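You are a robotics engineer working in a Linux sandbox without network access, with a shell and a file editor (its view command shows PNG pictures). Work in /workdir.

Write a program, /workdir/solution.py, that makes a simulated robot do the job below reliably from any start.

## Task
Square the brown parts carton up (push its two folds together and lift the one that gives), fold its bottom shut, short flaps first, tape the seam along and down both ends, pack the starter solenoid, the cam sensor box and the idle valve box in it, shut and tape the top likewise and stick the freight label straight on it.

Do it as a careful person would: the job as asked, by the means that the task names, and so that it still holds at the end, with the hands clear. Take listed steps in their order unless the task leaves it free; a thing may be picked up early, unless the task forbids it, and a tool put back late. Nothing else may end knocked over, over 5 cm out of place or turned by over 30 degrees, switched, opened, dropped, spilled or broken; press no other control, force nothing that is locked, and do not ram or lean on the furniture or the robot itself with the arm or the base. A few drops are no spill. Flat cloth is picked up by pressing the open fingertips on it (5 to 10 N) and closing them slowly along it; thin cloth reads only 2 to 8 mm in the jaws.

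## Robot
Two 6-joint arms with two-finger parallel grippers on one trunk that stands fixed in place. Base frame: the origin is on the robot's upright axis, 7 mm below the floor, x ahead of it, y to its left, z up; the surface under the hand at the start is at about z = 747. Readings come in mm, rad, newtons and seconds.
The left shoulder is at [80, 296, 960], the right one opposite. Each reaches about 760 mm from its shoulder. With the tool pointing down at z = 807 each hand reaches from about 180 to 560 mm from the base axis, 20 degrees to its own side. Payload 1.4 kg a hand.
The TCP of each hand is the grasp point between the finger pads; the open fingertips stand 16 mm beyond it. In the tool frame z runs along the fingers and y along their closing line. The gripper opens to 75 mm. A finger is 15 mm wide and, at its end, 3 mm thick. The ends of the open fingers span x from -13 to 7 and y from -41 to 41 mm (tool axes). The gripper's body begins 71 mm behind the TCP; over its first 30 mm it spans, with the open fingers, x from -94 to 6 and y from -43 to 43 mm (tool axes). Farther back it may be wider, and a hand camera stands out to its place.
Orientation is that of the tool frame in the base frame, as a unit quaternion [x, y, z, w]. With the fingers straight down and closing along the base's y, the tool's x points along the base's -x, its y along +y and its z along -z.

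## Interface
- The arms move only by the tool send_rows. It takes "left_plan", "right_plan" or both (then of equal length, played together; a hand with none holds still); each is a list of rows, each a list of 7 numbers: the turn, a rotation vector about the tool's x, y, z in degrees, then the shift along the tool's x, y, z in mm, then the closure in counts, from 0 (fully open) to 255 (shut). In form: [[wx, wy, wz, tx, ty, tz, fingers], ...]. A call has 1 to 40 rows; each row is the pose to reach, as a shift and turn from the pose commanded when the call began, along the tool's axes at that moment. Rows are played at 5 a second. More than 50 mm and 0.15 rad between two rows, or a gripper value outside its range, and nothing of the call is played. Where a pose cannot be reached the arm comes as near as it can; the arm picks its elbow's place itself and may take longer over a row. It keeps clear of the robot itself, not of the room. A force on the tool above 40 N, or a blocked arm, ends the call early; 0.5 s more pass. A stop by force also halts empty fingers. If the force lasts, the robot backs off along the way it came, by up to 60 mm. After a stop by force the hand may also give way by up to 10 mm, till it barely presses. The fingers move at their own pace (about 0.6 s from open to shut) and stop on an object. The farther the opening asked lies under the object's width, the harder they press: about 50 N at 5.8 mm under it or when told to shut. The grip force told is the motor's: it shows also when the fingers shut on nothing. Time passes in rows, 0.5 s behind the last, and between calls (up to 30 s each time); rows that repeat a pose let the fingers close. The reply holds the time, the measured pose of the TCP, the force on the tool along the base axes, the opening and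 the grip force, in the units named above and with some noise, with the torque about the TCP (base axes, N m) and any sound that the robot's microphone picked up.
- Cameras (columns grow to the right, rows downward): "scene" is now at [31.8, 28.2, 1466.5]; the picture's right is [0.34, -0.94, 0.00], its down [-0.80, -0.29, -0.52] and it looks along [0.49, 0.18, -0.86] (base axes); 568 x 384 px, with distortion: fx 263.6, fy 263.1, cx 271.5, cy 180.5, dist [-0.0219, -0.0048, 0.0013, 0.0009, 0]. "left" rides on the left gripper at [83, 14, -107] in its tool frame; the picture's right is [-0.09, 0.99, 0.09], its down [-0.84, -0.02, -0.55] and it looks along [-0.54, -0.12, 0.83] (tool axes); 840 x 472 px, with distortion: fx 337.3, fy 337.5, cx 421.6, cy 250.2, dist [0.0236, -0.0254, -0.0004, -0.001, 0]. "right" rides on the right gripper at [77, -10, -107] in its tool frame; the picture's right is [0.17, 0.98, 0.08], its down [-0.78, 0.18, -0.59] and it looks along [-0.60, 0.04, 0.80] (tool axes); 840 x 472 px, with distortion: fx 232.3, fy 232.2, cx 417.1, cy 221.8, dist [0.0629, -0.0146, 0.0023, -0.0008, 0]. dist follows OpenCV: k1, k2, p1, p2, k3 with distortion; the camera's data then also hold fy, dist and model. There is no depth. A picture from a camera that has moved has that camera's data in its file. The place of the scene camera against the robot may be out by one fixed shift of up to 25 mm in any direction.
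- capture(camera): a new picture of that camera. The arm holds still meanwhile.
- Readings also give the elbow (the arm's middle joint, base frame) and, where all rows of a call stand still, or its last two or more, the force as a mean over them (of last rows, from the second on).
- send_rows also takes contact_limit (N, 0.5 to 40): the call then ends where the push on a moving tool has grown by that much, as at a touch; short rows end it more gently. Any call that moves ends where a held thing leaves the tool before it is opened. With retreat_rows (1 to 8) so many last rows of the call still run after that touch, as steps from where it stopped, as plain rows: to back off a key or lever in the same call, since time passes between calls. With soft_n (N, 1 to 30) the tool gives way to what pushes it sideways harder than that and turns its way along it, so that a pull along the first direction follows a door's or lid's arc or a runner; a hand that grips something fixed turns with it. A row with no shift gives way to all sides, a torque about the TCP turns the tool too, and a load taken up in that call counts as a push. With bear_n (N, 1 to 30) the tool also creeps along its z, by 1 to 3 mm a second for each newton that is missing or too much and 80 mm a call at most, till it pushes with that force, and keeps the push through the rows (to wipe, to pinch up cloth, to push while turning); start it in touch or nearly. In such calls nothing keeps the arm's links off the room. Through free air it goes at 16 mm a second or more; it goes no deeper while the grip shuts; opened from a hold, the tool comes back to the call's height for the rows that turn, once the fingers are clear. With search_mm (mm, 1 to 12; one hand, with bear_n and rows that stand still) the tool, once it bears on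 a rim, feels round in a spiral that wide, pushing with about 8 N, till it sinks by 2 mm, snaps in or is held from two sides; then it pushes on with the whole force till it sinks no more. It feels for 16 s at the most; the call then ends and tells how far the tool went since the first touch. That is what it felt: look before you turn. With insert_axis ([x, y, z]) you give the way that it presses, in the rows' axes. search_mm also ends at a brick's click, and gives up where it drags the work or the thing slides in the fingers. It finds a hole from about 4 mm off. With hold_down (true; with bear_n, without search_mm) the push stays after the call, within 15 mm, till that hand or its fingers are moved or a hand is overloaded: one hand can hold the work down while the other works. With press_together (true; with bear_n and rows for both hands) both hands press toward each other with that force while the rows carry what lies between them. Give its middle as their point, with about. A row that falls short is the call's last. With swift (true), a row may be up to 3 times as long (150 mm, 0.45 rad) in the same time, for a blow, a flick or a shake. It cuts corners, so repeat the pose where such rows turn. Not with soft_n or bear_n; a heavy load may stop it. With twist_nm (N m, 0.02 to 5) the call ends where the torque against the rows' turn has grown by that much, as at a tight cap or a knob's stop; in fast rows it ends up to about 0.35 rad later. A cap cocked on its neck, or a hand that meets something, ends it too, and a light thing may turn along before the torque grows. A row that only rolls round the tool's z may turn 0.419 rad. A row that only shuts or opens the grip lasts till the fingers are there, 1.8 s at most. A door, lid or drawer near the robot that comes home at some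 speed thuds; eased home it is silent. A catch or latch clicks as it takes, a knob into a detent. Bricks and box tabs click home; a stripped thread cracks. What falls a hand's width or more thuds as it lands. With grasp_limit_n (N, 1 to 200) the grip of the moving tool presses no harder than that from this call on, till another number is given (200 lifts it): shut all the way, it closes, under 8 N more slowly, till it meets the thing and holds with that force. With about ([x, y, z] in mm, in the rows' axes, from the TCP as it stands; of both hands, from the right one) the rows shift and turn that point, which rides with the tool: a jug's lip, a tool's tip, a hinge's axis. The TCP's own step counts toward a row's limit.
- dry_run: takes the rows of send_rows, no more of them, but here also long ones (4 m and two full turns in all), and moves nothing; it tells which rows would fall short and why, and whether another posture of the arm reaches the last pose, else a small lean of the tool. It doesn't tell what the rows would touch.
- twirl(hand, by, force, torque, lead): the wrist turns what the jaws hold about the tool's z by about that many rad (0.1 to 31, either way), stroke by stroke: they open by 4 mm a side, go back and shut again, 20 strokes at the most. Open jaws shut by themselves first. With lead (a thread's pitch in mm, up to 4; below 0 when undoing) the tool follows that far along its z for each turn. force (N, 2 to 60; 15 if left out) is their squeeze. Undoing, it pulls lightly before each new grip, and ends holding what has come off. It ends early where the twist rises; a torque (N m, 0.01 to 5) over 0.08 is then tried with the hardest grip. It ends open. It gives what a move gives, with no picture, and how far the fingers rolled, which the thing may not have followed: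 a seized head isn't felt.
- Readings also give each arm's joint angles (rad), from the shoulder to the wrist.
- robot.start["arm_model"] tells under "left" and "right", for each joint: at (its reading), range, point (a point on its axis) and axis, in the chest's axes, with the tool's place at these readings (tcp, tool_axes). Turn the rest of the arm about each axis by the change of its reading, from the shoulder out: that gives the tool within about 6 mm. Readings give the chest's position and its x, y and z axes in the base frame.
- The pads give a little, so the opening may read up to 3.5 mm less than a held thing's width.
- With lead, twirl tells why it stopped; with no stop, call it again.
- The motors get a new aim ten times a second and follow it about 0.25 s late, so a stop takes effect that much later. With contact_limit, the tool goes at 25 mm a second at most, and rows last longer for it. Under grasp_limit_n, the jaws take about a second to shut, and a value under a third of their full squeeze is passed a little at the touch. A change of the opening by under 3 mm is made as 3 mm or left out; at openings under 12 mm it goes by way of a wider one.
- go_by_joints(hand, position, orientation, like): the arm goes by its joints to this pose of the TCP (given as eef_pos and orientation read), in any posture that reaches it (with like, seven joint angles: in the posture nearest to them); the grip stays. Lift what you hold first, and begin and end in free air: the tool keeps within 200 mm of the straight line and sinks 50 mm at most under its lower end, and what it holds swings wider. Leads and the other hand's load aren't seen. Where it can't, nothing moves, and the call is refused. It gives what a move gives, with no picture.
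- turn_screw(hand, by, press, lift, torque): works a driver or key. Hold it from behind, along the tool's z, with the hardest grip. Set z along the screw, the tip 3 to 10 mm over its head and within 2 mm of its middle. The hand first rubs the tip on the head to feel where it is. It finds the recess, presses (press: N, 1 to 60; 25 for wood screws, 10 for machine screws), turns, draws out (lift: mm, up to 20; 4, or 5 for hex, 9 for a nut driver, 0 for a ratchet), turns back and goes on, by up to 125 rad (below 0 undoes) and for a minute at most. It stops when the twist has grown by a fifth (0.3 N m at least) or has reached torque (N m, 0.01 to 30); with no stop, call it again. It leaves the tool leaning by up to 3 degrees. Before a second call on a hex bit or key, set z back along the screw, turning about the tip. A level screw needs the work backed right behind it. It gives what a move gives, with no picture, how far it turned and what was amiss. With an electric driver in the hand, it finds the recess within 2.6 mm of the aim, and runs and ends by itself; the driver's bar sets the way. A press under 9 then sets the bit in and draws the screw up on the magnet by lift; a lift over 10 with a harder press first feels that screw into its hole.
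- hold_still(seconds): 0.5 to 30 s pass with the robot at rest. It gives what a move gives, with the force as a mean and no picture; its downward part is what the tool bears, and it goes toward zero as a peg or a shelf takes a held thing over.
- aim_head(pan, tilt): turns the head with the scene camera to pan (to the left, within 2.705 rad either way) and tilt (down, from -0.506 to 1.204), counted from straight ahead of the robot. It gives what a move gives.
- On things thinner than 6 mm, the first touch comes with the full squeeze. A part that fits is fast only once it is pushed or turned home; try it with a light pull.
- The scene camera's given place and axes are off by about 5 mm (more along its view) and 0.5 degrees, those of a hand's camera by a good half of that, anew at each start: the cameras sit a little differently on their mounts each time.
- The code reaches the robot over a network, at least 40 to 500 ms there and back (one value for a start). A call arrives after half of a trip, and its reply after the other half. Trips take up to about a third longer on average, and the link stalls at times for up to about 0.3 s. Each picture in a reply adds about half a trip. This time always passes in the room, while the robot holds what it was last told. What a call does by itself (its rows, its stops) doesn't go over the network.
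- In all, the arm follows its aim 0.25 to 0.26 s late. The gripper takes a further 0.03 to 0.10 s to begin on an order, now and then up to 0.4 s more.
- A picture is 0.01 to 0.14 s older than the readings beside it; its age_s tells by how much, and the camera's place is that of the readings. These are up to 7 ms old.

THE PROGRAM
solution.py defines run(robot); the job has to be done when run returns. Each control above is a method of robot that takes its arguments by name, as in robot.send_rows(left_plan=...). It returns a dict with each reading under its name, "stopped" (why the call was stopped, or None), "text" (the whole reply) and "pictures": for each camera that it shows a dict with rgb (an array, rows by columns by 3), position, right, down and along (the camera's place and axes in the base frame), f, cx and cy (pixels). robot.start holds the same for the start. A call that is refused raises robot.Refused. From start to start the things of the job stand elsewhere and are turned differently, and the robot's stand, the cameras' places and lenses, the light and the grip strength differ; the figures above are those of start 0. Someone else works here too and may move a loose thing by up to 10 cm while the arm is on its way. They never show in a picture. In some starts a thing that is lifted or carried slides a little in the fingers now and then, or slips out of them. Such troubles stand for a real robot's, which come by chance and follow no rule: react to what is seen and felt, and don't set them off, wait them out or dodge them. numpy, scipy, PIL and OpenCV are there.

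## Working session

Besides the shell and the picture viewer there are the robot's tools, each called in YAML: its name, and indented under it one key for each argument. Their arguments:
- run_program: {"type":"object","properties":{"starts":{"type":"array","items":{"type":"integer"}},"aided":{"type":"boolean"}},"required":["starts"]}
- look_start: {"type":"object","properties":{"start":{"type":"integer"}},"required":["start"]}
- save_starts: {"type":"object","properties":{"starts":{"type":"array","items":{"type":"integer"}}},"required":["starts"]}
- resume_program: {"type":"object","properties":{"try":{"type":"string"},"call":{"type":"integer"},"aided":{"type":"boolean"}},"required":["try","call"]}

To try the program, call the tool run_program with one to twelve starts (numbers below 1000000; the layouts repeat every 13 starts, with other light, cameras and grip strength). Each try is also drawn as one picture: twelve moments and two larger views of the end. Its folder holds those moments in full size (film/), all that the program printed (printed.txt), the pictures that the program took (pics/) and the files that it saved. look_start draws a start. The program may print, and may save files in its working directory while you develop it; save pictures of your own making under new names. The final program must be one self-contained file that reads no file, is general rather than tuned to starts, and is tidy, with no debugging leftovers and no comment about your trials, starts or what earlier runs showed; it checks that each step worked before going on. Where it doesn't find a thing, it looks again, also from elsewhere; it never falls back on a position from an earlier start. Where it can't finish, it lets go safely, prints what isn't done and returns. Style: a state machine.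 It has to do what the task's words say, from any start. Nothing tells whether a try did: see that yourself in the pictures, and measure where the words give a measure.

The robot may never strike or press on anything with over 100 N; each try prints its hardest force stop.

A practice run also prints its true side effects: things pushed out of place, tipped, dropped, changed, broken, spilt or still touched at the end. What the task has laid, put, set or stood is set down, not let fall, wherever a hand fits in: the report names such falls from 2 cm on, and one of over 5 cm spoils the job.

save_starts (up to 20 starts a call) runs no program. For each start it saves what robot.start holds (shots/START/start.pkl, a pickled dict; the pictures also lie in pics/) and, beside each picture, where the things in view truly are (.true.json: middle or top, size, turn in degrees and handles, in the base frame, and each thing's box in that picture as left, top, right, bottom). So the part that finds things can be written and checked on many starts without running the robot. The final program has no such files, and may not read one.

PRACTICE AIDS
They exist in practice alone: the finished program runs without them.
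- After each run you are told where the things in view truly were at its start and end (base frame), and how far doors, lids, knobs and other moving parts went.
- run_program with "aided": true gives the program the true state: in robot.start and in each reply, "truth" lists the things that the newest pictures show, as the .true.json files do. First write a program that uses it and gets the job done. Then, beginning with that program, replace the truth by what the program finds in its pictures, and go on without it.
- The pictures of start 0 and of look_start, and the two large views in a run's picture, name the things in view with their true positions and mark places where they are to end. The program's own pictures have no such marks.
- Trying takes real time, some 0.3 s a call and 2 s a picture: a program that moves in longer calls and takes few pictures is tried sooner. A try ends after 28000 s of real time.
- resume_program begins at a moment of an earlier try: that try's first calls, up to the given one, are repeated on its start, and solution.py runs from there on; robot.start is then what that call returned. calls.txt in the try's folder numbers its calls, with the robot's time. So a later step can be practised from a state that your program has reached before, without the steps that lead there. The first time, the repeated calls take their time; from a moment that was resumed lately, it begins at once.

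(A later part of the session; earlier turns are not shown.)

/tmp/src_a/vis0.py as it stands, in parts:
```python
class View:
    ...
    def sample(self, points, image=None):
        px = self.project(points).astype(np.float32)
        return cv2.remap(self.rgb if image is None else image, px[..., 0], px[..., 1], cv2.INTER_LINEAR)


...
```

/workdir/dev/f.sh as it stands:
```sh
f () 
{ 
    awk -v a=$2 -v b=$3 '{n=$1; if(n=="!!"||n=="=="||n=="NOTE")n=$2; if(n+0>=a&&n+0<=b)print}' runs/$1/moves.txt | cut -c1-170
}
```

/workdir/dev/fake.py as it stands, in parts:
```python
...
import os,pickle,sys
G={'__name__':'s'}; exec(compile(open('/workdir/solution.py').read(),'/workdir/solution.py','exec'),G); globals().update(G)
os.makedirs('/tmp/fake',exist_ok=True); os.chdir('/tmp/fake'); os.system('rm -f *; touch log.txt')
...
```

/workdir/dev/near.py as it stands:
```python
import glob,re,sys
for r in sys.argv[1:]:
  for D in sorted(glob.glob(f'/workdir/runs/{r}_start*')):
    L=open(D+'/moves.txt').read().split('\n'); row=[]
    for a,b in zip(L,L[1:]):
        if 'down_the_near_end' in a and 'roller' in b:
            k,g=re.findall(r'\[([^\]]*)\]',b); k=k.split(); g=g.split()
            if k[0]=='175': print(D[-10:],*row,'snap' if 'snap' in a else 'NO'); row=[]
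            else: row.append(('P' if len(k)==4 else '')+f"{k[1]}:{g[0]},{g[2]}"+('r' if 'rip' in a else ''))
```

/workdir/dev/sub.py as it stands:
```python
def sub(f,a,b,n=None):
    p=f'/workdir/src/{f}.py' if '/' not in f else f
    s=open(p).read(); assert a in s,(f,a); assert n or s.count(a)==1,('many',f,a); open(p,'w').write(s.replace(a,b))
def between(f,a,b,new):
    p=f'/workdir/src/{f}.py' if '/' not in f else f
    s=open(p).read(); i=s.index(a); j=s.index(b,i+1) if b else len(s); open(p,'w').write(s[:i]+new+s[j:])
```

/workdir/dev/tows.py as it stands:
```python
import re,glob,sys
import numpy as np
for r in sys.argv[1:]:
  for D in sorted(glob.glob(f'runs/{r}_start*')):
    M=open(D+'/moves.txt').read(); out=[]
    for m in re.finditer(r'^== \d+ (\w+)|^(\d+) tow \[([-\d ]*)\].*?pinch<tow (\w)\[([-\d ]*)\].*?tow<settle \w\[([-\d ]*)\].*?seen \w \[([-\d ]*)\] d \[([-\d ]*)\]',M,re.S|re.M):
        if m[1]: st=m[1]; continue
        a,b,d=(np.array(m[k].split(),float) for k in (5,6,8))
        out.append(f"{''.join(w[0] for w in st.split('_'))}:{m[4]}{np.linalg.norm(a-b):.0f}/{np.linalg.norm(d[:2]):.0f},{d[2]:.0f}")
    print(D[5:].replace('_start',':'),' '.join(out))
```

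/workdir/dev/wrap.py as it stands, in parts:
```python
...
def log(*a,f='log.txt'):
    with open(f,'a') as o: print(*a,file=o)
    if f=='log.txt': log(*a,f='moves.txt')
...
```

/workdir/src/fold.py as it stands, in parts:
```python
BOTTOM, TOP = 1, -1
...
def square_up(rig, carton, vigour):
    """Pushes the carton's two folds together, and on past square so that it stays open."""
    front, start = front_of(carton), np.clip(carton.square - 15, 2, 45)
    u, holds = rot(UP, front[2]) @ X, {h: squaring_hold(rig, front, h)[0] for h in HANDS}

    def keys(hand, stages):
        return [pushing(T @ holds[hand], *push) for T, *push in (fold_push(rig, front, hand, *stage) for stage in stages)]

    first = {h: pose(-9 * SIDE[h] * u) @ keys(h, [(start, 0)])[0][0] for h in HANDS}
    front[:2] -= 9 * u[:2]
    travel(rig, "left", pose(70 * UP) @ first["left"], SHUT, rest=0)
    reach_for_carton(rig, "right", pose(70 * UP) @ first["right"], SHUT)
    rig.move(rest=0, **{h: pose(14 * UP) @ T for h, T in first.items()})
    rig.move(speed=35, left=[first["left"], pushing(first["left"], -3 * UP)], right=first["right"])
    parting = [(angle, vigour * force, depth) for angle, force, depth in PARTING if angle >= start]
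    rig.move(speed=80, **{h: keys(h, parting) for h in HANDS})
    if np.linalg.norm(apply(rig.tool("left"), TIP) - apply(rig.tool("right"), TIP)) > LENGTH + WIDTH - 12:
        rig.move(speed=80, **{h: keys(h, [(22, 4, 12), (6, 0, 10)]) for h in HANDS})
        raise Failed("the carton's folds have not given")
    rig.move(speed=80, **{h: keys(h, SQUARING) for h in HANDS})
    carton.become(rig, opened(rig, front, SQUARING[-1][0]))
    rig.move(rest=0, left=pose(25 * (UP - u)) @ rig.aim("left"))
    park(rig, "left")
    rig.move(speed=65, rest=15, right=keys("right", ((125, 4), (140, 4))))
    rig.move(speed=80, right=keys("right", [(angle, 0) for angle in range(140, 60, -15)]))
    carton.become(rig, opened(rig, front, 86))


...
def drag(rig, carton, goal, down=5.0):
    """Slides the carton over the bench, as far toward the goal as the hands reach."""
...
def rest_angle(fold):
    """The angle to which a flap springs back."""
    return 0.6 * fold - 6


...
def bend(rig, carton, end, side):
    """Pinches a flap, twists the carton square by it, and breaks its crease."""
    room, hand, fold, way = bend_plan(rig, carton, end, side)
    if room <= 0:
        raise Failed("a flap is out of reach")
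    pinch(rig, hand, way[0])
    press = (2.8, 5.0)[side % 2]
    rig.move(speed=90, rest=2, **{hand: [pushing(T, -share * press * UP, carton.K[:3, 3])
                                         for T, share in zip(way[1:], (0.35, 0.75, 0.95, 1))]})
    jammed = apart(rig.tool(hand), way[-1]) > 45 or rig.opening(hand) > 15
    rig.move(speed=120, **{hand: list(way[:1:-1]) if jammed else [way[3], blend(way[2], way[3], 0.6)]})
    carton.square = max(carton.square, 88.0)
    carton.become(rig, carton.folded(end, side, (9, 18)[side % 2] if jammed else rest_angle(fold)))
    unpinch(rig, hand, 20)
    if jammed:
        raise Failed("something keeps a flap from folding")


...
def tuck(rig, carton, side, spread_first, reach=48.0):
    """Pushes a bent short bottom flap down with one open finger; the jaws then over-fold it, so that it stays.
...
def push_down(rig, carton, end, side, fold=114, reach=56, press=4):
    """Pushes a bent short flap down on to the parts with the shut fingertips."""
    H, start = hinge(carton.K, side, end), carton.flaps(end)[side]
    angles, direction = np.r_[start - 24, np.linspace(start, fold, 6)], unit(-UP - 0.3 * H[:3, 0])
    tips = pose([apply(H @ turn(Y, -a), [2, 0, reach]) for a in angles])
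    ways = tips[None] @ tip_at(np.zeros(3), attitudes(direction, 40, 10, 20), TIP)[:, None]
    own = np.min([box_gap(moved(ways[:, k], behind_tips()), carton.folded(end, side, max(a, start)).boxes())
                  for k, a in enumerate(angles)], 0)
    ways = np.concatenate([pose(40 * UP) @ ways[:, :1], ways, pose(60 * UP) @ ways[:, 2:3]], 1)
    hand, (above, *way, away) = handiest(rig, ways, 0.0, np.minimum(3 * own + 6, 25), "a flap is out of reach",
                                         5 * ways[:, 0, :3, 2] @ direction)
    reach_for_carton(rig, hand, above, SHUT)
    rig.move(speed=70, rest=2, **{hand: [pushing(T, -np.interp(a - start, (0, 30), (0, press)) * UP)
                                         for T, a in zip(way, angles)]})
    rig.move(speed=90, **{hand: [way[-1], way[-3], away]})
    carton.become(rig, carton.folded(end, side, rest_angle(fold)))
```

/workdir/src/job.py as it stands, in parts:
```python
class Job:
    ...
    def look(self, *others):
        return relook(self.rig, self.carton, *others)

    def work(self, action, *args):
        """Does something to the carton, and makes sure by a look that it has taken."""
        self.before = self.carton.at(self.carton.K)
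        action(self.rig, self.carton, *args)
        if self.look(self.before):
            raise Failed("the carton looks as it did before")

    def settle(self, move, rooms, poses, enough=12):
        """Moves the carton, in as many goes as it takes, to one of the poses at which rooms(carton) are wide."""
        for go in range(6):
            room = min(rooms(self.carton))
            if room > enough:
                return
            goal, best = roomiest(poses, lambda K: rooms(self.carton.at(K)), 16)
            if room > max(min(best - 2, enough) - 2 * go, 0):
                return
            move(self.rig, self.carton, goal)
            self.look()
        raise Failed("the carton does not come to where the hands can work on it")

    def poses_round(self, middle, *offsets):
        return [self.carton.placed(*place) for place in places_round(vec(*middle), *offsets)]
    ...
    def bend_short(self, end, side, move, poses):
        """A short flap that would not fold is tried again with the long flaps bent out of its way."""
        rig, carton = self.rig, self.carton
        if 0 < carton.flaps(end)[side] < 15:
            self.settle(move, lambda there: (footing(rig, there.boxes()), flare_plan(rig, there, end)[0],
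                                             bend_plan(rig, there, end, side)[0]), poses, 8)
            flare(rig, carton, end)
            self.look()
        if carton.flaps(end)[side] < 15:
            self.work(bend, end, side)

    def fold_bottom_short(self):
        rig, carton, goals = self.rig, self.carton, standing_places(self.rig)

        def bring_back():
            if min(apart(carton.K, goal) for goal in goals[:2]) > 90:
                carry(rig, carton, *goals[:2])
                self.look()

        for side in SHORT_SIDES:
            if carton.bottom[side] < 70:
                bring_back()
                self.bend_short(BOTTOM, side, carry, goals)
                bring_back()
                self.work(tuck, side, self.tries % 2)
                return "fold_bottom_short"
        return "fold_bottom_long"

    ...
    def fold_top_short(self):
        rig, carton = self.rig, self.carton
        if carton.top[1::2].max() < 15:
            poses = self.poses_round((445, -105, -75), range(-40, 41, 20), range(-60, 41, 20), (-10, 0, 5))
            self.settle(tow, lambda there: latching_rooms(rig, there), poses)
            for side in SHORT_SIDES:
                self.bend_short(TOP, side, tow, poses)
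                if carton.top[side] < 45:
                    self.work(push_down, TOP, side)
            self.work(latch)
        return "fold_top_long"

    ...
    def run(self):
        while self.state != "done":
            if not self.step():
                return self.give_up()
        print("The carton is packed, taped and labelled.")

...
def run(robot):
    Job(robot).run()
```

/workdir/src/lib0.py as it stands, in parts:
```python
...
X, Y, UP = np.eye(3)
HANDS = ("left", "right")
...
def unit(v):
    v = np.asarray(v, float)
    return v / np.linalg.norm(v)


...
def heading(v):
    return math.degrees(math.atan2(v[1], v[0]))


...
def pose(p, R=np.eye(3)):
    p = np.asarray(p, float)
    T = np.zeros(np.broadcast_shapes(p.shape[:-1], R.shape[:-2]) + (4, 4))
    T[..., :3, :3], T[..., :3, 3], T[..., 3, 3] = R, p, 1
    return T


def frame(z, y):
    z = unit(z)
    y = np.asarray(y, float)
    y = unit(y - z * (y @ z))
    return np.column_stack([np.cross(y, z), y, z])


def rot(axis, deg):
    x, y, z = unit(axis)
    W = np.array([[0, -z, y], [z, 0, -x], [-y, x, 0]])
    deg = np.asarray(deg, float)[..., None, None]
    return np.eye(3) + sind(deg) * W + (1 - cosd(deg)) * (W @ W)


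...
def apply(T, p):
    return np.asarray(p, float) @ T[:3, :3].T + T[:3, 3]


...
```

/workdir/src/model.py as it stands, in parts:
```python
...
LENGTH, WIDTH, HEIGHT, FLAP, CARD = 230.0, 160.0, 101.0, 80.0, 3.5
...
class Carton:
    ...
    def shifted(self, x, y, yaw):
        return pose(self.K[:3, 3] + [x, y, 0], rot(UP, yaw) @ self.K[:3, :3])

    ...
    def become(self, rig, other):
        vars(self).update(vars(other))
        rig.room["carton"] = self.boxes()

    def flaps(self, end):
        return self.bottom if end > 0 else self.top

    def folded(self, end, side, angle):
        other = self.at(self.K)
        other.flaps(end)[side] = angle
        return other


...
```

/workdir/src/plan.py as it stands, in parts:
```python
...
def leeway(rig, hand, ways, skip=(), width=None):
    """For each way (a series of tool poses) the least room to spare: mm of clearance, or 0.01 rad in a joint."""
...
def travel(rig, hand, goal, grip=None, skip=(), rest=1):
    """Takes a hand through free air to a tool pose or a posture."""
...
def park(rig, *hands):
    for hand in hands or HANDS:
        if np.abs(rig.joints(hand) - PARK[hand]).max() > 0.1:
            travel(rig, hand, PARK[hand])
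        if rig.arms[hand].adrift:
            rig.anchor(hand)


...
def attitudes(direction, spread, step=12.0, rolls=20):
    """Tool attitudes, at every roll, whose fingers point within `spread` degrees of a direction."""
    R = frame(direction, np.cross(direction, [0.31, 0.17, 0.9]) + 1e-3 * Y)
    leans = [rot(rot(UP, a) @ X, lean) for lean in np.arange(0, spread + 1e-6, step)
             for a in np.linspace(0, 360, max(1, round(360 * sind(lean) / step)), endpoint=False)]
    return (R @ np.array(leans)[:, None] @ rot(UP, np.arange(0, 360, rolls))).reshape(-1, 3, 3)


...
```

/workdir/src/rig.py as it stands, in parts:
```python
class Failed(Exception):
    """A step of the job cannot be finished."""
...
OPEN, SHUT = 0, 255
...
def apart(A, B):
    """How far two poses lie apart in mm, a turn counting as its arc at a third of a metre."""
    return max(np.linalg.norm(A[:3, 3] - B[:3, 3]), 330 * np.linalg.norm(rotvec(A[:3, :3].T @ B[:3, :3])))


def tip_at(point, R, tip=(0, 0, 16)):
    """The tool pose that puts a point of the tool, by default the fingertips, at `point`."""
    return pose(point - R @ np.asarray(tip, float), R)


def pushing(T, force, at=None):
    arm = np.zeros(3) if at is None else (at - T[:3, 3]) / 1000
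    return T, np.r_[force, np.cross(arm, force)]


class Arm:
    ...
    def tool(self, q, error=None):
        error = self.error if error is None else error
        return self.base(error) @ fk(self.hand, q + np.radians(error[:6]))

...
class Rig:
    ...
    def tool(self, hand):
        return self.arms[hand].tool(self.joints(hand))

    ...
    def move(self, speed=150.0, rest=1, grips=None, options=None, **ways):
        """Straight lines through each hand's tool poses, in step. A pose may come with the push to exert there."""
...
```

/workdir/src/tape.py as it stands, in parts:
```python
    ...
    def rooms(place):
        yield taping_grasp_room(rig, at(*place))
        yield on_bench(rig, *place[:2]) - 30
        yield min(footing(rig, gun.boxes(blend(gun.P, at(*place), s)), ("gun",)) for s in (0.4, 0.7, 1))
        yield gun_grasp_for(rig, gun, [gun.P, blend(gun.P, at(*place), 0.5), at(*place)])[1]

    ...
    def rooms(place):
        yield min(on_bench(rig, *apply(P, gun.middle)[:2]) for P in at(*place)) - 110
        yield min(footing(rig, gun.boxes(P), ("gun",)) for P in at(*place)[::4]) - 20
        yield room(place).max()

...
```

```bash
cd /workdir && python3 - <<'E'
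exec(open('/workdir/dev/sub.py').read())
sub('fold','''    press = (2.8, 5.0)[side % 2]
    rig.move(speed=90, rest=2, **{hand: [pushing(T, -share * press''','''    press, half_bent = ((2.8, 12), (5.0, 18))[side % 2]
    carton.become(rig, carton.folded(end, side, half_bent))
    rig.move(speed=90, rest=2, **{hand: [pushing(T, -share * press''')
sub('fold','''carton.folded(end, side, (9, 18)[side % 2] if jammed else rest_angle(fold))''','''carton.folded(end, side, half_bent if jammed else rest_angle(fold))''')
sub('fold','''rig.move(speed=35, left=[first["left"]''','''rig.move(speed=18, left=[first["left"]''')
sub('fold','''    rig.move(speed=90, **{hand: [way[-1], way[-3], away]})
    carton.become(rig, carton.folded(end, side, rest_angle(fold)))''','''    down = (rig.tool(hand) - way[-1])[2, 3] < 40
    rig.move(speed=90, **{hand: [way[-1], way[-3], away]})
    if not down:
        raise Failed("a short flap does not go down")
    carton.become(rig, carton.folded(end, side, rest_angle(fold)))''')
sub('job','''        if carton.flaps(end)[side] < 15:
            self.work(bend, end, side)

    def fold_bottom_short''','''        if carton.flaps(end)[side] < 15:
            bend(rig, carton, end, side)
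            self.look()

    def fold_bottom_short''')
sub('job','''                self.work(tuck, side, self.tries % 2)
''','''                tuck(rig, carton, side, self.tries % 2)
                self.look()
''')
sub('job','''                    self.work(push_down, TOP, side)
''','''                    push_down(rig, carton, TOP, side)
                    self.look()
''')
sub('job','''"""Does something to the carton, and makes sure by a look that it has taken."""''','''"""Does something that changes the carton's outline, and makes sure by a look that it has taken."""''')
E
. dev/f.sh; f 105_start88 136 150 | cut -c1-140; f 124_start135 262 300 | cut -c1-150;  f 124_start139 52 75 | cut -c1-150; grep -h "push_down<" runs/12[04]_*/moves.txt | awk '{print $8}' | tr -d ']' | sort -n | sed -n '1p;$p'
```

```text
  136 tuck<fold_bottom_short r[507 -215 941] d[15 -18 36] r[-2 -5 -1] F[0 -4 13] o54.9
  137 tuck<fold_bottom_short r[506 -206 917] d[10 -2 14] r[0 -3 0] F[-1 -1 5] o37.8
  138 tuck<fold_bottom_short r[508 -212 914] d[10 -1 19] r[-1 -3 0] F[-2 -1 6] o24.0
  139 tuck<fold_bottom_short r[503 -210 904] d[4 1 9] r[0 -2 0] F[-1 -1 3] o62.1
  140 tuck<fold_bottom_short r[498 -210 1008] d[-1 1 2] r[0 0 0] F[-2 -1 0] o75.0
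  141 travel<park r[154 -594 1007] d[0 0 0] r[0 0 0] F[0 2 -2] o75.0
  142 unpinch<tuck l[546 -44 996] d[1 1 1] r[0 0 0] F[0 0 -1] o2.7
  143 unpinch<tuck l[546 -45 995] d[0 1 0] r[0 0 0] F[0 -1 1] o39.6
  144 unpinch<tuck l[528 -11 1016] d[1 -1 -2] r[0 0 0] F[1 -1 -1] o39.6
  145 travel<park l[321 416 1005] d[1 -2 0] r[0 0 0] F[1 0 0] o39.6
146  seen 1 [484 -104 119] d [1 -2 1] 86 [88 0 35 0] [92 99] | W=88  |[575 -65 875] y118 t90
!! 146 the carton looks as it did before @ fold_bottom_short<step<run<run
== 146 fold_bottom_short 1 362 s cpu 24
  147 withdraw<step l[321 416 1005] d[1 -2 0] r[0 0 0] F[1 0 0] o39.6 r[155 -594 1007] d[0 0 0] r[0 0 0] F[1 0 -1] o75.0
148  seen 0 [484 -105 120] d [0 0 1] 86 [88 0 35 0] [90 95] | W=88  |[575 -65 875] y118 t90
148 tuck 2
148 steady 1
  149 travel<reach_for_carton l[525 -10 1019] d[0 2 1] r[0 0 0] F[4 -1 1] o39.6
  262 let_go<put_in l[436 -113 779] d[-1 -1 4] r[0 0 0] F[0 -1 0] o50.0
  263 put_in<pack l[433 -94 962] d[0 -1 -2] r[0 0 0] F[1 -1 0] o50.0
  264 travel<park l[329 430 1006] d[3 1 0] r[0 0 0] F[1 0 1] o50.0
265  seen 0 [400 -71 -7] d [0 0 0] 90 [0 0 0 0] [80] |  |[408 9 785] y-8 t90
== 265 pack 0 714 s cpu 40
265 put_in [0 0 0]
  266 travel<fetch l[526 248 851] d[-2 -1 2] r[0 0 0] F[-1 0 0] o64.9
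267  confirm cam sensor box [528 248 -53] [528 246 -55] 0.95 1.0 T[529 245 752 124 0]
  268 descend<fetch l[529 247 767] d[2 0 2] r[0 0 0] F[0 -1 1] o64.9
  269 fetch<put_in l[529 246 765] d[1 0 0] r[0 0 0] F[2 0 2] o41.1
  270 fetch<put_in l[528 246 811] d[0 0 -3] r[0 0 0] F[0 0 -2] o41.1
NOTE 271 ['heard: thud']
!! 271 a move ended early, stopped in row 7 (left hand): the held thing left the tool @ check_arrival<travel<reach_for_carton<put_in
  271 travel<reach_for_carton l[519 272 1079] d[4 0 7] r[0 -2 0] F[0 0 -1] o26.9 thud
== 271 pack 1 734 s cpu 43
  272 withdraw<step l[519 272 1079] d[4 0 8] r[0 -2 0] F[0 0 0] o0.0 r[167 -588 997] d[0 0 0] r[0 0 0] F[1 0 0] o0.0
  273 withdraw<step l[519 272 1079] d[4 0 8] r[0 -2 0] F[0 0 0] o20.1
  274 back_off<withdraw l[489 280 1161] d[0 0 0] r[0 0 0] F[0 0 0] o20.1
  275 travel<park l[329 427 1006] d[2 -2 -1] r[0 0 0] F[0 -1 1] o20.1
278  locate cam sensor box [559 281 -35] 0.92 0.69 T[560 277 752 142 0]
278  seen 0 [400 -71 -8] d [0 0 0] 90 [0 0 0 0] [68] |  |[408 9 785] y-8 t90
278 put_in [0 0 0]
  279 travel<fetch l[557 281 852] d[-2 0 3] r[0 0 0] F[0 0 -1] o66.0
280  confirm cam sensor box [559 281 -35] [559 278 -38] 0.95 0.96 T[560 277 752 142 0]
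  281 descend<fetch l[560 279 767] d[2 1 3] r[0 0 0] F[0 1 0] o66.0
  282 fetch<put_in l[557 278 763] d[-1 0 -1] r[0 0 0] F[-2 0 0] o41.1
  283 fetch<put_in l[559 279 811] d[0 0 -4] r[0 0 0] F[0 0 -2] o41.1
  284 travel<reach_for_carton l[444 -58 965] d[2 -2 3] r[-1 0 0] F[-1 1 -1] o41.1
  286 put_in<pack l[450 -54 783] d[4 -4 11] r[-1 -1 0] F[-1 1 -1] o41.1
  287 let_go<put_in l[450 -54 782] d[4 -4 9] r[-1 -1 0] F[0 -1 2] o41.1
  288 let_go<put_in l[447 -51 777] d[1 -1 5] r[0 0 0] F[0 0 1] o52.4
  289 put_in<pack l[444 -56 957] d[2 0 -4] r[0 0 0] F[1 -1 0] o52.4
  290 travel<park l[328 431 1006] d[1 2 -1] r[0 0 0] F[0 0 -1] o52.4
291  seen 0 [400 -71 -8] d [0 0 0] 90 [0 0 0 0] [82] |  |[408 9 785] y-8 t90
== 291 pack 0 788 s cpu 47
291 restage [13 0 0]
291  place restage [400 210 -141] 12
  292 travel<fetch l[516 110 863] d[-1 3 1] r[0 0 0] F[-1 0 0] o75.1
293  confirm idle valve box [518 108 -141] [515 107 -136] 0.94 0.95 T[516 104 756 44 0]
  294 descend<fetch l[516 106 780] d[1 -1 4] r[0 0 0] F[0 0 0] o75.1
  295 fetch<restage l[516 107 779] d[1 0 2] r[0 0 0] F[2 0 1] o53.4
  296 fetch<restage l[514 107 820] d[-2 0 -7] r[0 1 0] F[1 0 -2] o51.0
  297 travel<restage l[401 208 816] d[1 -2 -1] r[0 1 0] F[3 -2 -2] o51.0
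  298 restage<pack l[401 209 782] d[1 -1 5] r[0 0 0] F[0 1 2] o51.0
  299 let_go<restage l[400 209 782] d[0 -1 4] r[0 0 0] F[-2 1 3] o51.0
  300 let_go<restage l[400 208 782] d[0 -2 5] r[0 0 0] F[-1 1 0] o74.8
  52 lay_gun<move_gun r[409 -593 785] d[0 -2 5] r[0 0 0] F[0 0 -3] o21.8
  53 lay_gun<move_gun r[413 -593 787] d[4 -1 8] r[0 -1 0] F[0 0 0] o54.7
  54 lay_gun<move_gun r[408 -591 836] d[0 1 -4] r[0 0 0] F[0 0 0] o54.7
  55 travel<park r[159 -618 1004] d[2 -3 -1] r[0 0 0] F[1 -1 0] o54.7
55 restage [0 0 0]
55  place restage [490 300 -71] 21
  56 travel<fetch l[377 28 866] d[-1 0 -2] r[0 0 0] F[0 0 1] o74.9
57  confirm idle valve box [378 28 -71] [377 28 -72] 1.07 1.0 T[368 32 776 108 0]
  58 descend<fetch l[379 26 817] d[3 -2 34] r[0 -1 1] F[-4 2 17] o74.6
  59 descend<fetch l[374 32 839] d[-3 4 -5] r[1 0 0] F[0 1 -1] o74.9
!! 59 something is in the left hand's way @ descend<fetch<restage<make_room
== 59 make_room 1 124 s cpu 12
  60 withdraw<step l[374 32 839] d[-3 4 -5] r[1 0 0] F[-1 0 -1] o74.9 r[159 -618 1004] d[2 -3 -1] r[0 0 0] F[1 -1 0] o54.7
  61 withdraw<step l[374 32 839] d[-3 4 -5] r[1 0 0] F[0 1 -1] o74.9
  62 back_off<withdraw l[370 47 927] d[1 1 -4] r[0 0 0] F[1 0 0] o74.9
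  63 travel<park l[341 427 1004] d[0 0 -1] r[0 0 0] F[-1 0 0] o74.9
64  locate idle valve box [438 62 99] 1.04 0.88 T[424 69 776 105 0]
64  seen 0 [381 -224 -95] d [1 0 0] 2 [0 0 0 0] [78] | W=2  |[380 -138 751] y-95 t0
64  place gun_stand [460 -540 32] 13
65  seen 0 [380 -223 -95] d [0 1 0] 2 [0 0 0 0] [95] | W=2  |[380 -138 751] y-95 t0
== 65 square 0 134 s cpu 13
65  place settle [380 -263 -119] 10
65 drag [380 -263 -119]
  66 travel<drag l[315 -55 813] d[0 1 2] r[0 0 0] F[2 -2 -1] o0.0
  67 travel<reach_for_carton r[453 -308 813] d[-1 0 2] r[0 0 0] F[2 0 0] o0.0
  69 drag<settle l[389 -80 775] d[1 3 -1] r[1 0 0] F[-1 2 3] o0.0 r[417 -371 778] d[5 0 2] r[0 -1 0] F[1 2 7] o0.0
  70 drag<settle l[389 -81 809] d[1 3 -2] r[0 0 0] F[0 -1 0] o0.0 r[411 -368 809] d[-1 2 -2] r[0 0 0] F[0 -1 -1] o0.0
  71 travel<park l[341 429 1004] d[0 3 -2] r[0 0 0] F[1 0 0] o0.0
  72 travel<park r[156 -614 1005] d[-1 1 -1] r[0 0 0] F[0 1 -1] o0.0
73  seen 0 [385 -261 -118] d [5 2 0] 2 [0 0 0 0] [92] | W=2  |[416 -185 751] y-118 t0
73  place settle [380 -263 -119] 10
73 square_up
  74 travel<square_up l[478 -66 830] d[-1 3 -5] r[0 0 0] F[-4 1 1] o0.0
  75 travel<reach_for_carton r[298 -453 833] d[0 0 -2] r[0 0 0] F[1 1 0] o0.0
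-6
6
```

```bash
cd /workdir && python3 - <<'E'
exec(open('/workdir/dev/sub.py').read())
sub('job','''                tuck(rig, carton, side, self.tries % 2)
                self.look()
''','''                self.work(tuck, side, self.tries % 2)
''')
sub('job','''                    push_down(rig, carton, TOP, side)
                    self.look()
''','''                    self.work(push_down, TOP, side)
''')
sub('job','''"""Does something that changes the carton's outline, and makes sure by a look that it has taken."""''','''"""Does something to the carton, and makes sure by a look that it has taken."""''')
sub('job','''"""A short flap that would not fold is tried again with the long flaps bent out of its way."""''','''"""A short flap hardly shows in the outline, so its bend is checked by feel. One that would not fold is tried
        again with the long flaps bent out of its way."""''')
E
./mk runs/124_start142/ck_332.pkl
```

```text
(no output)
```

resume_program:
  try: "124_start142"
  call: 332
  aided: true

```text
start 142: the program ran to its end; ended at 1354 s after 153 calls; force stops 0; side effects: none; picture: runs/125_start142/film.png
truly, at the start (base frame, mm): brown parts carton middle [414.0, -91.0, 748.0], turned -92.0 degrees; starter solenoid middle [389.0, 261.0, 768.0], turned 132.0 degrees; brown parts carton inside top [370.0, -90.0, 829.0], turned -92.0 degrees; cam sensor box middle [354.0, 73.0, 765.0], turned -13.0 degrees; idle valve box middle [506.0, 108.0, 770.0], turned 21.0 degrees; freight label middle [529.0, 262.0, 821.0], turned -101.0 degrees; brown parts carton front bottom flap middle [323.0, -88.0, 748.0], turned to 0.0 degrees (shut 90.0, open 0.0); brown parts carton left bottom flap middle [328.0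, -53.0, 754.0], turned to 0.0 degrees (shut 90.0, open 0.0); brown parts carton back bottom flap middle [317.0, -248.0, 757.0], turned to 0.0 degrees (shut 90.0, open 0.0); brown parts carton left wall middle [416.0, -56.0, 754.0], turned to 2.0 degrees (shut 90.0, open 0.0); brown parts carton back wall middle [408.0, -251.0, 757.0], turned to 178.0 degrees (shut 90.0, open 0.0); brown parts carton front top flap middle [506.0, -95.0, 748.0], turned to 0.0 degrees (shut 90.0, open 0.0); brown parts carton left top flap middle [503.0, -60.0, 754.0], turned to 0.0 degrees (shut 90.0, open 0.0); brown parts carton back top flap middle [500.0, -255.0, 757.0], turned to 0.0 degrees (shut 90.0, open 0.0); label feeder middle [554.0, 257.0, 783.0], turned -101.0 degrees
truly, at the end (base frame, mm): brown parts carton middle [554.0, -70.0, 798.0], turned -40.0 degrees; starter solenoid middle [513.0, -193.0, 773.0], turned 141.0 degrees; brown parts carton inside top [501.0, -133.0, 754.0], turned -40.0 degrees; cam sensor box middle [554.0, -140.0, 772.0], turned -40.0 degrees; idle valve box middle [446.0, -87.0, 777.0], turned -37.0 degrees; freight label middle [477.0, -164.0, 851.0], turned -129.0 degrees; label feeder middle [554.0, 257.0, 783.0], turned -101.0 degrees; red tape gun middle [446.0, -503.0, 775.0], turned -36.0 degrees
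truly, parts that move: brown parts carton front bottom flap turns from 90 (shut) to 0 (open) degrees: 0 at the start, 0 to 90.3 on the way, 90 at the end; brown parts carton left bottom flap turns from 90 (shut) to 0 (open) degrees: 0 at the start, -5.5 to 156.1 on the way, 89.7 at the end; brown parts carton back bottom flap turns from 90 (shut) to 0 (open) degrees: 0 at the start, -2.7 to 90.3 on the way, 90 at the end; brown parts carton left wall turns from 90 (shut) to 0 (open) degrees: 2 at the start, 2 to 135 on the way, 89.1 at the end; brown parts carton back wall turns from 90 (shut) to 0 (open) degrees: 178 at the start, 45 to 178 on the way, 90.9 at the end; brown parts carton front top flap turns from 90 (shut) to 0 (open) degrees: 0 at the start, -1.8 to 90.3 on the way, 90.2 at the end; brown parts carton left top flap turns from 90 (shut) to 0 (open) degrees: 0 at the start, -1 to 112.6 on the way, 89.9 at the end; brown parts carton back top flap turns from 90 (shut) to 0 (open) degrees: 0 at the start, -2.9 to 90.3 on the way, 90.2 at the end
The carton is packed, taped and labelled.
```

```bash
cd /workdir && python3 dev/tows.py 124 | tail -14 | cut -c1-200; python3 dev/near.py 124 | tail -30 | cut -c1-170
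```

```text
124:134 fts:r55/10,5 ftl:l107/11,0
124:135 fts:l30/7,4 ftl:l87/3,0 ftl:l1/3,0 ftl:l4/3,0 ftl:l1/3,0 ftl:l2/3,-1 ftl:l3/3,-1
124:136 fts:r30/16,2 ftl:l83/4,0
124:137 fts:l30/5,4 fts:l5/3,3 ftl:l33/4,-2
124:138 fts:l151/12,3 fts:l12/4,0 ftl:l57/16,-1
124:139 fts:l17/8,6 fts:l9/6,4 ftl:l101/2,0
124:140 fts:l38/7,5 fts:l3/7,5 fts:l4/6,4 fts:l4/4,5 ftl:l57/4,1
124:141 fts:l50/2,4 fts:l3/3,5 fts:l4/5,4 ftl:l93/4,-1 ftl:l34/4,-1 ftl:l3/4,-1 ftl:l1/3,-1
124:142 fts:r82/8,6 fts:l3/6,4
124:143 fts:l64/3,4 fts:l4/4,5 fts:l8/3,3 ftl:l47/2,-2 ftl:l28/5,2
124:144 fts:l26/10,6 ftl:l79/5,0
124:145 fts:l38/7,3 ftl:l61/14,-1
4_start134 12:105,8r -6:139,-4 -12:134,-9 P-25:127,-18r P-58:126,-53r snap
4_start134 12:104,7r -6:138,-4 -12:135,-10 P-25:125,-19r P-58:125,-50r snap
4_start135 12:105,7r -6:138,-4 -12:134,-9 P-25:126,-17r P-58:126,-51r snap
4_start135 12:105,6r -6:139,-4 -12:135,-9 P-25:125,-18r P-58:125,-52r snap
4_start136 12:106,9r -6:138,-3 -13:135,-10 P-26:125,-18r P-58:126,-50r snap
4_start136 12:105,8r -6:139,-3 -13:135,-9 P-26:125,-18r P-58:125,-51r snap
4_start137 12:105,9r -6:140,-3 -13:133,-10 -11:134,-10 P-24:127,-14r P-58:127,-49r snap
4_start137 12:105,7r -6:138,-4 -12:135,-10 P-25:126,-18r P-58:127,-52r snap
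4_start138 12:106,10r -6:138,-2 -14:135,-10 P-27:128,-17r P-58:128,-49r snap
4_start138 12:105,8r -6:137,-4 -12:136,-9 P-25:127,-19r P-58:127,-53r snap
4_start139 12:104,10r -6:138,-2 -14:134,-10 P-27:128,-16r P-58:129,-49r snap
4_start139 12:108,9r -6:136,-3 -13:136,-9 P-26:129,-18r P-58:129,-51r snap
4_start140 12:103,9r -6:138,-2 -14:135,-10 P-27:126,-16r P-58:126,-48r snap
4_start140 12:104,8r -6:139,-4 -12:135,-9 P-25:126,-18r P-58:126,-53r snap
4_start141 12:107,8r -6:138,-4 -12:135,-10 P-25:127,-20r P-58:127,-52r snap
4_start141 12:106,7r -6:139,-4 -12:134,-8 P-25:125,-19r P-58:125,-53r snap
4_start142 12:106,8r -6:138,-3 -13:134,-10 P-26:127,-18r P-58:127,-50r snap
4_start143 12:104,7r -6:138,-5 -11:136,-9 P-24:126,-17r P-58:126,-52r snap
4_start143 12:105,6r -6:139,-4 -12:133,-9 P-25:118,-19r P-58:118,-52 snap
4_start144 12:106,9r -6:137,-1 -15:134,-11 -12:135,-11 -8:135,-8 P-21:92,9 -8:136,-2 -20:134,-14 P-33:128,-21r P-58:128,-46r snap
4_start144 12:106,8r -6:137,-3 -13:134,-10 P-26:129,-17r P-58:129,-50r snap
4_start145 12:106,8r -6:138,-4 -12:135,-10 P-25:125,-17r P-58:125,-52r snap
4_start145 12:106,7r -6:139,-6 -10:135,-8 P-23:120,-19 P-58:120,-52r snap
```

```bash
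cd /workdir && awk '/fold_top_long/,/tape_top/' runs/124_start135/log.txt | cut -c1-130; awk '/fold_top_short/,/push_down/' runs/124_start140/log.txt | cut -c1-130; grep -n "def taping_rooms" -A22 src/tape.py
```

```text
== 371 fold_top_long 0 1071 s cpu 232
371  place settle [540 -85 -36] 12
371 tow [540 -85 -36]
381  seen 0 [542 -87 -36] d [2 -2 0] 90 [86 0 86 29] [100] |  |[591 -22 785] y-37 t90
381  place settle [540 -85 -36] 12
381 tow [540 -85 -36]
391  seen 0 [541 -88 -36] d [1 -3 0] 90 [86 0 86 29] [98] |  |[591 -23 785] y-38 t90
391  place settle [540 -85 -36] 12
391 tow [540 -85 -36]
401  seen 0 [540 -88 -36] d [0 -3 0] 90 [86 0 86 29] [100] |  |[589 -23 785] y-37 t90
401 press_shut -1 3
407  seen 0 [541 -88 -36] d [2 0 -1] 90 [86 0 86 47] [97] |  |[589 -23 785] y-37 t90
407  place settle [540 -85 -36] 12
407 tow [540 -85 -36]
417  seen 0 [541 -88 -36] d [1 -3 0] 90 [86 0 86 48] [97] |  |[589 -23 785] y-37 t90
417  place settle [540 -85 -36] 12
417 tow [540 -85 -36]
427  seen 0 [540 -88 -37] d [0 -3 -1] 90 [86 0 86 48] [98] |  |[589 -23 785] y-37 t90
427  place settle [540 -85 -36] 12
427 tow [540 -85 -36]
437  seen 0 [540 -88 -37] d [0 -3 -1] 90 [86 0 86 48] [97] |  |[589 -23 785] y-37 t90
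437  place settle [540 -85 -36] 12
437 bend -1 1
447  seen 0 [545 -92 -35] d [5 -4 1] 90 [86 30 86 48] [84 84] |  |[594 -27 785] y-36 t90
447 press_shut -1 1
453  seen 0 [545 -92 -35] d [0 0 0] 90 [86 47 86 48] [96] |  |[594 -27 785] y-36 t90
== 453 tape_top 0 1397 s cpu 361
== 317 fold_top_short 0 751 s cpu 66
317  place settle [485 -165 -75] 15
317 tow [485 -165 -75]
327  seen 0 [484 -158 -70] d [-1 7 5] 90 [0 0 0 0] [84] |  |[579 -127 796] y-74 t90
327  place settle [485 -165 -75] 15
327 tow [485 -165 -75]
337  seen 0 [481 -159 -70] d [-4 6 5] 90 [0 0 0 0] [84] |  |[576 -126 796] y-73 t90
337  place settle [485 -165 -75] 15
337 tow [485 -165 -75]
347  seen 0 [484 -159 -71] d [-1 6 4] 90 [0 0 0 0] [84] |  |[578 -127 796] y-73 t90
347  place settle [485 -165 -75] 15
347 tow [485 -165 -75]
357  seen 0 [482 -162 -70] d [-3 3 5] 90 [0 0 0 0] [84] |  |[577 -130 796] y-74 t90
357  place settle [485 -165 -75] 15
357 bend -1 0
367  seen 0 [478 -159 -70] d [-5 3 0] 90 [23 0 0 0] [72 74] |  |[573 -127 796] y-72 t90
367 push_down -1 0
231:def taping_rooms(rig, carton, end):
232-    yield footing(rig, carton.boxes())
233-    yield from stroke_rooms(rig, seam(carton), TAPING_GRASP)
234-    for side in LONG_SIDES:
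235-        if carton.flaps(end)[side] < 15:
236-            yield bend_plan(rig, carton, end, side)[0] + 3
237-
238-
239-class Stroke:
240-    """One strip of tape: up the far end, along the seam S and down the near end, the gun gripped at G."""
241-
242-    def __init__(self, rig, gun, S):
243-        self.rig, self.gun, self.S, self.G = rig, gun, S, TAPING_GRASP
244-        self.hold, self.weight = None, EDGE_HOLD
245-
246-    def check_grasp(self):
247-        self.G = grasp_seen(self.rig, self.gun, self.G)
248-        self.gun.hold(self.rig, "right", self.G)
249-
250-    def roller(self):
251-        return apply(inv(self.S) @ self.rig.tool("right") @ inv(self.G), ROLLER)
252-
253-    def key(self, along, up, lean, ahead=0.0, down=0.0, yaw=0.0):
```

```bash
cd /workdir && python3 - <<'E'
exec(open('/workdir/dev/sub.py').read())
sub('job','''        for go in range(6):
            room = min(rooms(self.carton))
            if room > enough:
                return
''','''        for go in range(6):
            K, room = self.carton.K, min(rooms(self.carton))
            if room > enough:
                return
''')
sub('job','''            move(self.rig, self.carton, goal)
            self.look()
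''','''            move(self.rig, self.carton, goal)
            self.look()
            if apart(K, self.carton.K) < 10:
                enough = min(enough, 2)
''')
E
tail -32 dev/wrap.py; grep -n "def seam\b" -A8 src/tape.py; grep -n "def shifted" -A4 src/model.py; grep -n "def placed" -A4 src/model.py; grep -n "def sample" -A6 src/vis0.py; grep -n "def level_grid" -A5 src/*.py
```

```text
    @around(None,name)
    def _(f,*a,**k):
        log(SPY.n,name,*[P3(x) if isinstance(x,np.ndarray) and x.shape==(4,4) else x for x in a[2:4] if isinstance(x,int) or isinstance(x,np.ndarray) and x.shape==(4,4)]); return f(*a,**k)
for _n in 'flare steady press_shut drag square_up carry bend tuck push_down move_gun tape roll_over restage put_in tow latch lay_label rub_label seek_all_over roll_gun draw_out'.split(): _trace(_n)
@around(Failed,'__init__')
def _(f,e,*a): f(e,*a); log('!!',SPY.n,a[0][:110],'@',caller(4))
def run(robot):
    global SPY,JOB
    if 'CK' in globals():
        d=loads(base64.b64decode(CK)); SPY=Spy(robot,d['n']); SPY.truth={**d['truth'],**SPY.truth}; JOB=d['job']; JOB.rig.robot=SPY; JOB.troubles=(Failed,robot.Refused); JOB.tries=0
    else: SPY=Spy(robot); JOB=Job(SPY)
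    try:
        if 'main' in globals(): return main(JOB)
        if 'CK' in globals() and JOB.carton is not None: JOB.look()
        if 'UNTIL' in globals():
            JOB.TRIES=globals().get('TRIES',2)
            while JOB.state not in (UNTIL,'done') and JOB.step(): pass
        else: JOB.run()
    except Exception as e: log('CRASH',' < '.join(f'{f.name}:{f.line[:70]}' for f in traceback.extract_tb(e.__traceback__)[:0:-1] if f.name not in ('_','<lambda>')),repr(e))
    log('END',SPY.n,JOB.state,round(JOB.rig.reading['clock']),'s cpu',round(time.process_time())); checkpoint(JOB)
@around(None,'route')
def _(f,rig,hand,start,goal,skip,width):
    try: return f(rig,hand,start,goal,skip,width)
    except Failed:
        q=np.array([rig.joints(hand),goal]); names=[*rig.room,'arm']
        log('   route',*q,{n:I(g) for n in names for g in [clearance(rig,hand,q,[m for m in names if m!=n],width)[:,0]] if g.min()<25}); checkpoint(JOB,'route'); raise
@around(None,'standoff')
def _(f,rig,hand,q,skip,width):
    r=f(rig,hand,q,skip,width); a=rig.arms[hand]
    g=[box_gap(moved(a.tool(x),tool_balls(a,width)),[] if 'carton' in skip else rig.room.get('carton',[])) for x in (r[0],r[-1])]
    if g[0]<22: log('   standoff',caller(5).replace('<genexpr><','').replace('travel<',''),I(g),f='standoff.txt')
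    return r
176:def seam(carton):
177-    """Axes on the middle of the upper face, x along the seam toward the left."""
178-    along = carton.K[:3, 0] * np.sign(carton.K[1, 0])
179-    return pose(carton.K[:3, 3] + (HEIGHT / 2 + 2) * UP, rot(UP, heading(along)))
180-
181-
182-def gun_at(S, along, up, lean):
183-    """The gun's pose with its roller at a place in the seam's axes S and its handle leaning."""
184-    R = rot(Y, lean) @ np.column_stack([-UP, -X, Y])
91:    def shifted(self, x, y, yaw):
92-        return pose(self.K[:3, 3] + [x, y, 0], rot(UP, yaw) @ self.K[:3, :3])
93-
94-    def placed(self, x, y, yaw):
95-        """Its pose at x, y, turned the short way till its seam runs along yaw."""
94:    def placed(self, x, y, yaw):
95-        """Its pose at x, y, turned the short way till its seam runs along yaw."""
96-        return self.shifted(x - self.K[0, 3], y - self.K[1, 3], wrap(yaw - heading(self.K[:3, 0]), 180))
97-
98-    def at(self, K):
36:    def sample(self, points, image=None):
37-        px = self.project(points).astype(np.float32)
38-        return cv2.remap(self.rgb if image is None else image, px[..., 0], px[..., 1], cv2.INTER_LINEAR)
39-
40-
41-def refine(residuals, x, spread, rounds=6, prior=None, soft=1.0):
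42-    """Robust Gauss-Newton; `spread` is how far each unknown is expected to lie from `prior`."""
src/calib.py:9:def level_grid(x0, x1, y0, y1, z, step):
src/calib.py-10-    """Points of a level plane, laid out like a map seen from the robot."""
src/calib.py-11-    x, y = np.meshgrid(np.arange(x1, x0, -step), np.arange(y1, y0, -step), indexing="ij")
src/calib.py-12-    return np.dstack([x, y, np.full(x.shape, z)]).astype(float)
src/calib.py-13-
src/calib.py-14-
```

```bash
cd /workdir && cat > dev/ends.py <<'E'
def end_picture(job,E):
    rig=job.rig; best=None
    for hand in HANDS:
        mount=rig.arms[hand].mount
        for s in (-0.45,-0.2):
          for dist in (200,260):
            sight,aims=mount[:3,:3]@unit((0,s,1)),attitudes(unit(-E[:3,0]-0.7*UP),37,12,20)
            tools=tip_at(E[:3,3],aims@frame(sight,Y).T,mount[:3,3]+dist*sight)
            sc=np.where(leeway(rig,hand,tools[:,None],(),75)>15,-aims[:,:,2]@E[:3,0],-1)
            if best is None or sc.max()>best[0]: best=(sc.max(),hand,tools[sc.argmax()])
    if best[0]<0.35: return None
    travel(rig,best[1],best[2],OPEN,rest=3); v=rig.look(best[1]); park(rig)
    y,z=np.meshgrid(np.arange(-45,45,1.),np.arange(66,-66,-1.))
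    return v.sample(apply(E,np.dstack([0*y,y,z])))[...,::-1]
def inspect_ends(job):
    rig,c=job.rig,job.carton; ims=[]; near=-np.sign(c.K[0,0])
    for s in (near,-near):
        for k in range(4):
            im=end_picture(job,pose(apply(c.K,s*LENGTH/2*X),rot(UP,heading(s*c.K[:3,0]))))
            if im is not None: ims.append(im); break
            drag(rig,c,c.shifted(0.5*(400-c.K[0,3]),0.5*(-90-c.K[1,3]),-35)); job.look()
    cv2.imwrite('ends.png',np.hstack(ims))
def main(job):
    if 'CK' in globals(): job.look()
    job.run()
    if job.state=='done':
        log('INSPECT',SPY.n)
        with suppress(Failed): inspect_ends(job)
E
ls runs/125_start142/ck_* | tail -2; ./mk $(ls runs/125_start142/ck_* | tail -1) dev/ends.py
```

```text
runs/125_start142/ck_475.pkl
runs/125_start142/ck_485.pkl
```

resume_program:
  try: "125_start142"
  call: 485
  aided: true

```text
start 142: the program ran to its end; ended at 1399 s after 15 calls; force stops 0; side effects: none; picture: runs/126_start142/film.png
truly, at the start (base frame, mm): brown parts carton middle [414.0, -91.0, 748.0], turned -92.0 degrees; starter solenoid middle [389.0, 261.0, 768.0], turned 132.0 degrees; brown parts carton inside top [370.0, -90.0, 829.0], turned -92.0 degrees; cam sensor box middle [354.0, 73.0, 765.0], turned -13.0 degrees; idle valve box middle [506.0, 108.0, 770.0], turned 21.0 degrees; freight label middle [529.0, 262.0, 821.0], turned -101.0 degrees; brown parts carton front bottom flap middle [323.0, -88.0, 748.0], turned to 0.0 degrees (shut 90.0, open 0.0); brown parts carton left bottom flap middle [328.0, -53.0, 754.0], turned to 0.0 degrees (shut 90.0, open 0.0); brown parts carton back bottom flap middle [317.0, -248.0, 757.0], turned to 0.0 degrees (shut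 90.0, open 0.0); brown parts carton left wall middle [416.0, -56.0, 754.0], turned to 2.0 degrees (shut 90.0, open 0.0); brown parts carton back wall middle [408.0, -251.0, 757.0], turned to 178.0 degrees (shut 90.0, open 0.0); brown parts carton front top flap middle [506.0, -95.0, 748.0], turned to 0.0 degrees (shut 90.0, open 0.0); brown parts carton left top flap middle [503.0, -60.0, 754.0], turned to 0.0 degrees (shut 90.0, open 0.0); brown parts carton back top flap middle [500.0, -255.0, 757.0], turned to 0.0 degrees (shut 90.0, open 0.0); label feeder middle [554.0, 257.0, 783.0], turned -101.0 degrees
truly, at the end (base frame, mm): brown parts carton middle [536.0, -90.0, 798.0], turned -70.0 degrees; freight label middle [424.0, -133.0, 851.0], turned -159.0 degrees; label feeder middle [554.0, 257.0, 783.0], turned -101.0 degrees; red tape gun middle [446.0, -503.0, 775.0], turned -36.0 degrees
truly, parts that move: brown parts carton front bottom flap turns from 90 (shut) to 0 (open) degrees: 0 at the start, 0 to 90.1 on the way, 90 at the end; brown parts carton left bottom flap turns from 90 (shut) to 0 (open) degrees: 0 at the start, 0 to 89.8 on the way, 89.7 at the end; brown parts carton back bottom flap turns from 90 (shut) to 0 (open) degrees: 0 at the start, 0 to 90.1 on the way, 90 at the end; brown parts carton left wall turns from 90 (shut) to 0 (open) degrees: 2 at the start, 2 to 89.1 on the way, 89.1 at the end; brown parts carton back wall turns from 90 (shut) to 0 (open) degrees: 178 at the start, 90.9 to 178 on the way, 90.9 at the end; brown parts carton front top flap turns from 90 (shut) to 0 (open) degrees: 0 at the start, -0.4 to 90.3 on the way, 90.2 at the end; brown parts carton left top flap turns from 90 (shut) to 0 (open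) degrees: 0 at the start, -1 to 112.6 on the way, 89.9 at the end; brown parts carton back top flap turns from 90 (shut) to 0 (open) degrees: 0 at the start, -1.2 to 90.3 on the way, 90.2 at the end
The carton is packed, taped and labelled.
```

```bash
cd /workdir && cat runs/126_start142/log.txt | cut -c1-200; python3 -c "
import cv2; a=cv2.imread('runs/126_start142/ends.png'); cv2.imwrite('/tmp/a.png',cv2.resize(a,None,fx=3,fy=3))"
```

```text
486  seen 0 [504 -137 -39] d [0 0 0] 90 [90 90 90 90] [98] |  |[554 -70 798] y-40 t90
INSPECT 486
489 drag [452 -113 -74]
497  seen 0 [461 -120 -70] d [9 -7 5] 90 [90 90 90 90] [83] |  |[536 -90 798] y-70 t90
```

View /tmp/a.png

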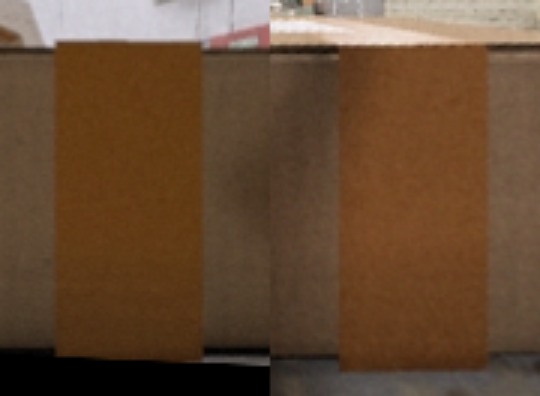

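```bash
cd /workdir && ./mk final && python3 - <<'E'
import ast,re,collections
src=open('/workdir/solution.py').read(); t=ast.parse(src)
words=collections.Counter(re.findall(r'\w+',re.sub(r'""".*?"""|#.*?\n','',src,flags=re.S)))
names=[]
for n in ast.walk(t):
    if isinstance(n,(ast.FunctionDef,ast.ClassDef)): names.append(n.name)
    elif isinstance(n,ast.Name) and isinstance(n.ctx,ast.Store): names.append(n.id)
    elif isinstance(n,ast.Attribute) and isinstance(n.ctx,ast.Store): names.append(n.attr)
    elif isinstance(n,ast.alias): names.append(n.asname or n.name)
print('once',sorted({n for n in names if words[n]<2}))
loads={n.attr for n in ast.walk(t) if isinstance(n,ast.Attribute) and isinstance(n.ctx,ast.Load)}
print('attr never read',{n.attr for n in ast.walk(t) if isinstance(n,ast.Attribute) and isinstance(n.ctx,ast.Store)}-loads)
for f in ast.walk(t):
    if isinstance(f,ast.FunctionDef):
        st={n.id for n in ast.walk(f) if isinstance(n,ast.Name) and isinstance(n.ctx,ast.Store)}|{a.arg for a in f.args.args}
        ld={n.id for n in ast.walk(f) if isinstance(n,ast.Name) and isinstance(n.ctx,ast.Load)}
        if st-ld-{'_','self'}: print('unused in',f.name,st-ld-{'_','self'})
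top=collections.Counter(n.name for n in t.body if isinstance(n,(ast.FunctionDef,ast.ClassDef))); print('dups',[k for k,v in top.items() if v>1])
import builtins
known=set(names)|set(dir(builtins))|{a.arg for n in ast.walk(t) if isinstance(n,ast.arguments) for a in n.args+[x for x in (n.vararg,n.kwarg) if x]}
print('undefined',{n.id for n in ast.walk(t) if isinstance(n,ast.Name)}-known)
print(len(src.splitlines()),'lines; >130:',sum(len(l)>130 for l in src.splitlines()),max(map(len,src.splitlines())))
E
grep -n "#" solution.py | cut -c1-170; grep -n "print(\|open(" solution.py | cut -c1-140; sed -n 1,32p solution.py
```

```text
once []
attr never read set()
unused in match {'shades'}
unused in marks {'dark'}
unused in match {'reaches'}
unused in marks {'dark', 'bare'}
unused in marks {'dark'}
unused in marks {'dark', 'bare'}
unused in pack {'best'}
dups []
undefined {'trouble'}
3002 lines; >130: 6 144
1178:    # How it can come to rest: the direction of the edge that it has rolled over, and by how much.
1509:# The angle between the walls, the push on the folds and how far the right fingers reach down past theirs.
1902:# Places that a stroke passes: the roller along and over the seam, and the handle's lean.
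2850:    def stands_open(self):
2863:        if self.stands_open():
2874:        if not self.stands_open():
2983:            print(f"Trouble in {self.STEPS[self.state]}: {trouble}.")
2991:        print("The carton is packed, taped and labelled.")
2997:            print(f"The hands could not be drawn clear: {trouble}.")
2998:        print("Not done: " + ", ".join(list(self.STEPS.values())[list(self.STEPS).index(self.state):]) + ".")
import itertools
import math
from contextlib import suppress

import numpy as np
import cv2
from scipy.optimize import minimize
from scipy.spatial import ConvexHull, cKDTree
from scipy.spatial.transform import Rotation as Rot

X, Y, UP = np.eye(3)
HANDS = ("left", "right")
SIDE = {"left": 1.0, "right": -1.0}
JOINT_LO = np.array([-2.58309, -1.53589, 0.03491, -1.53589, 0.03491, -2.05949])
JOINT_HI = np.array([3.01942, 2.05949, 3.05433, 1.53589, 3.10669, 2.05949])
SHOULDER_Z, UPPER, FORE, FORE_BEND = 960.0, 264.0, math.hypot(245, 60), math.atan2(60, 245)
WRIST, TOOL_Z, TOOL_X = 74.0, 166.3, 44.0


def vec(*a):
    return np.array(a, float)


def unit(v):
    v = np.asarray(v, float)
    return v / np.linalg.norm(v)


def sind(deg):
    return np.sin(np.radians(deg))
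```

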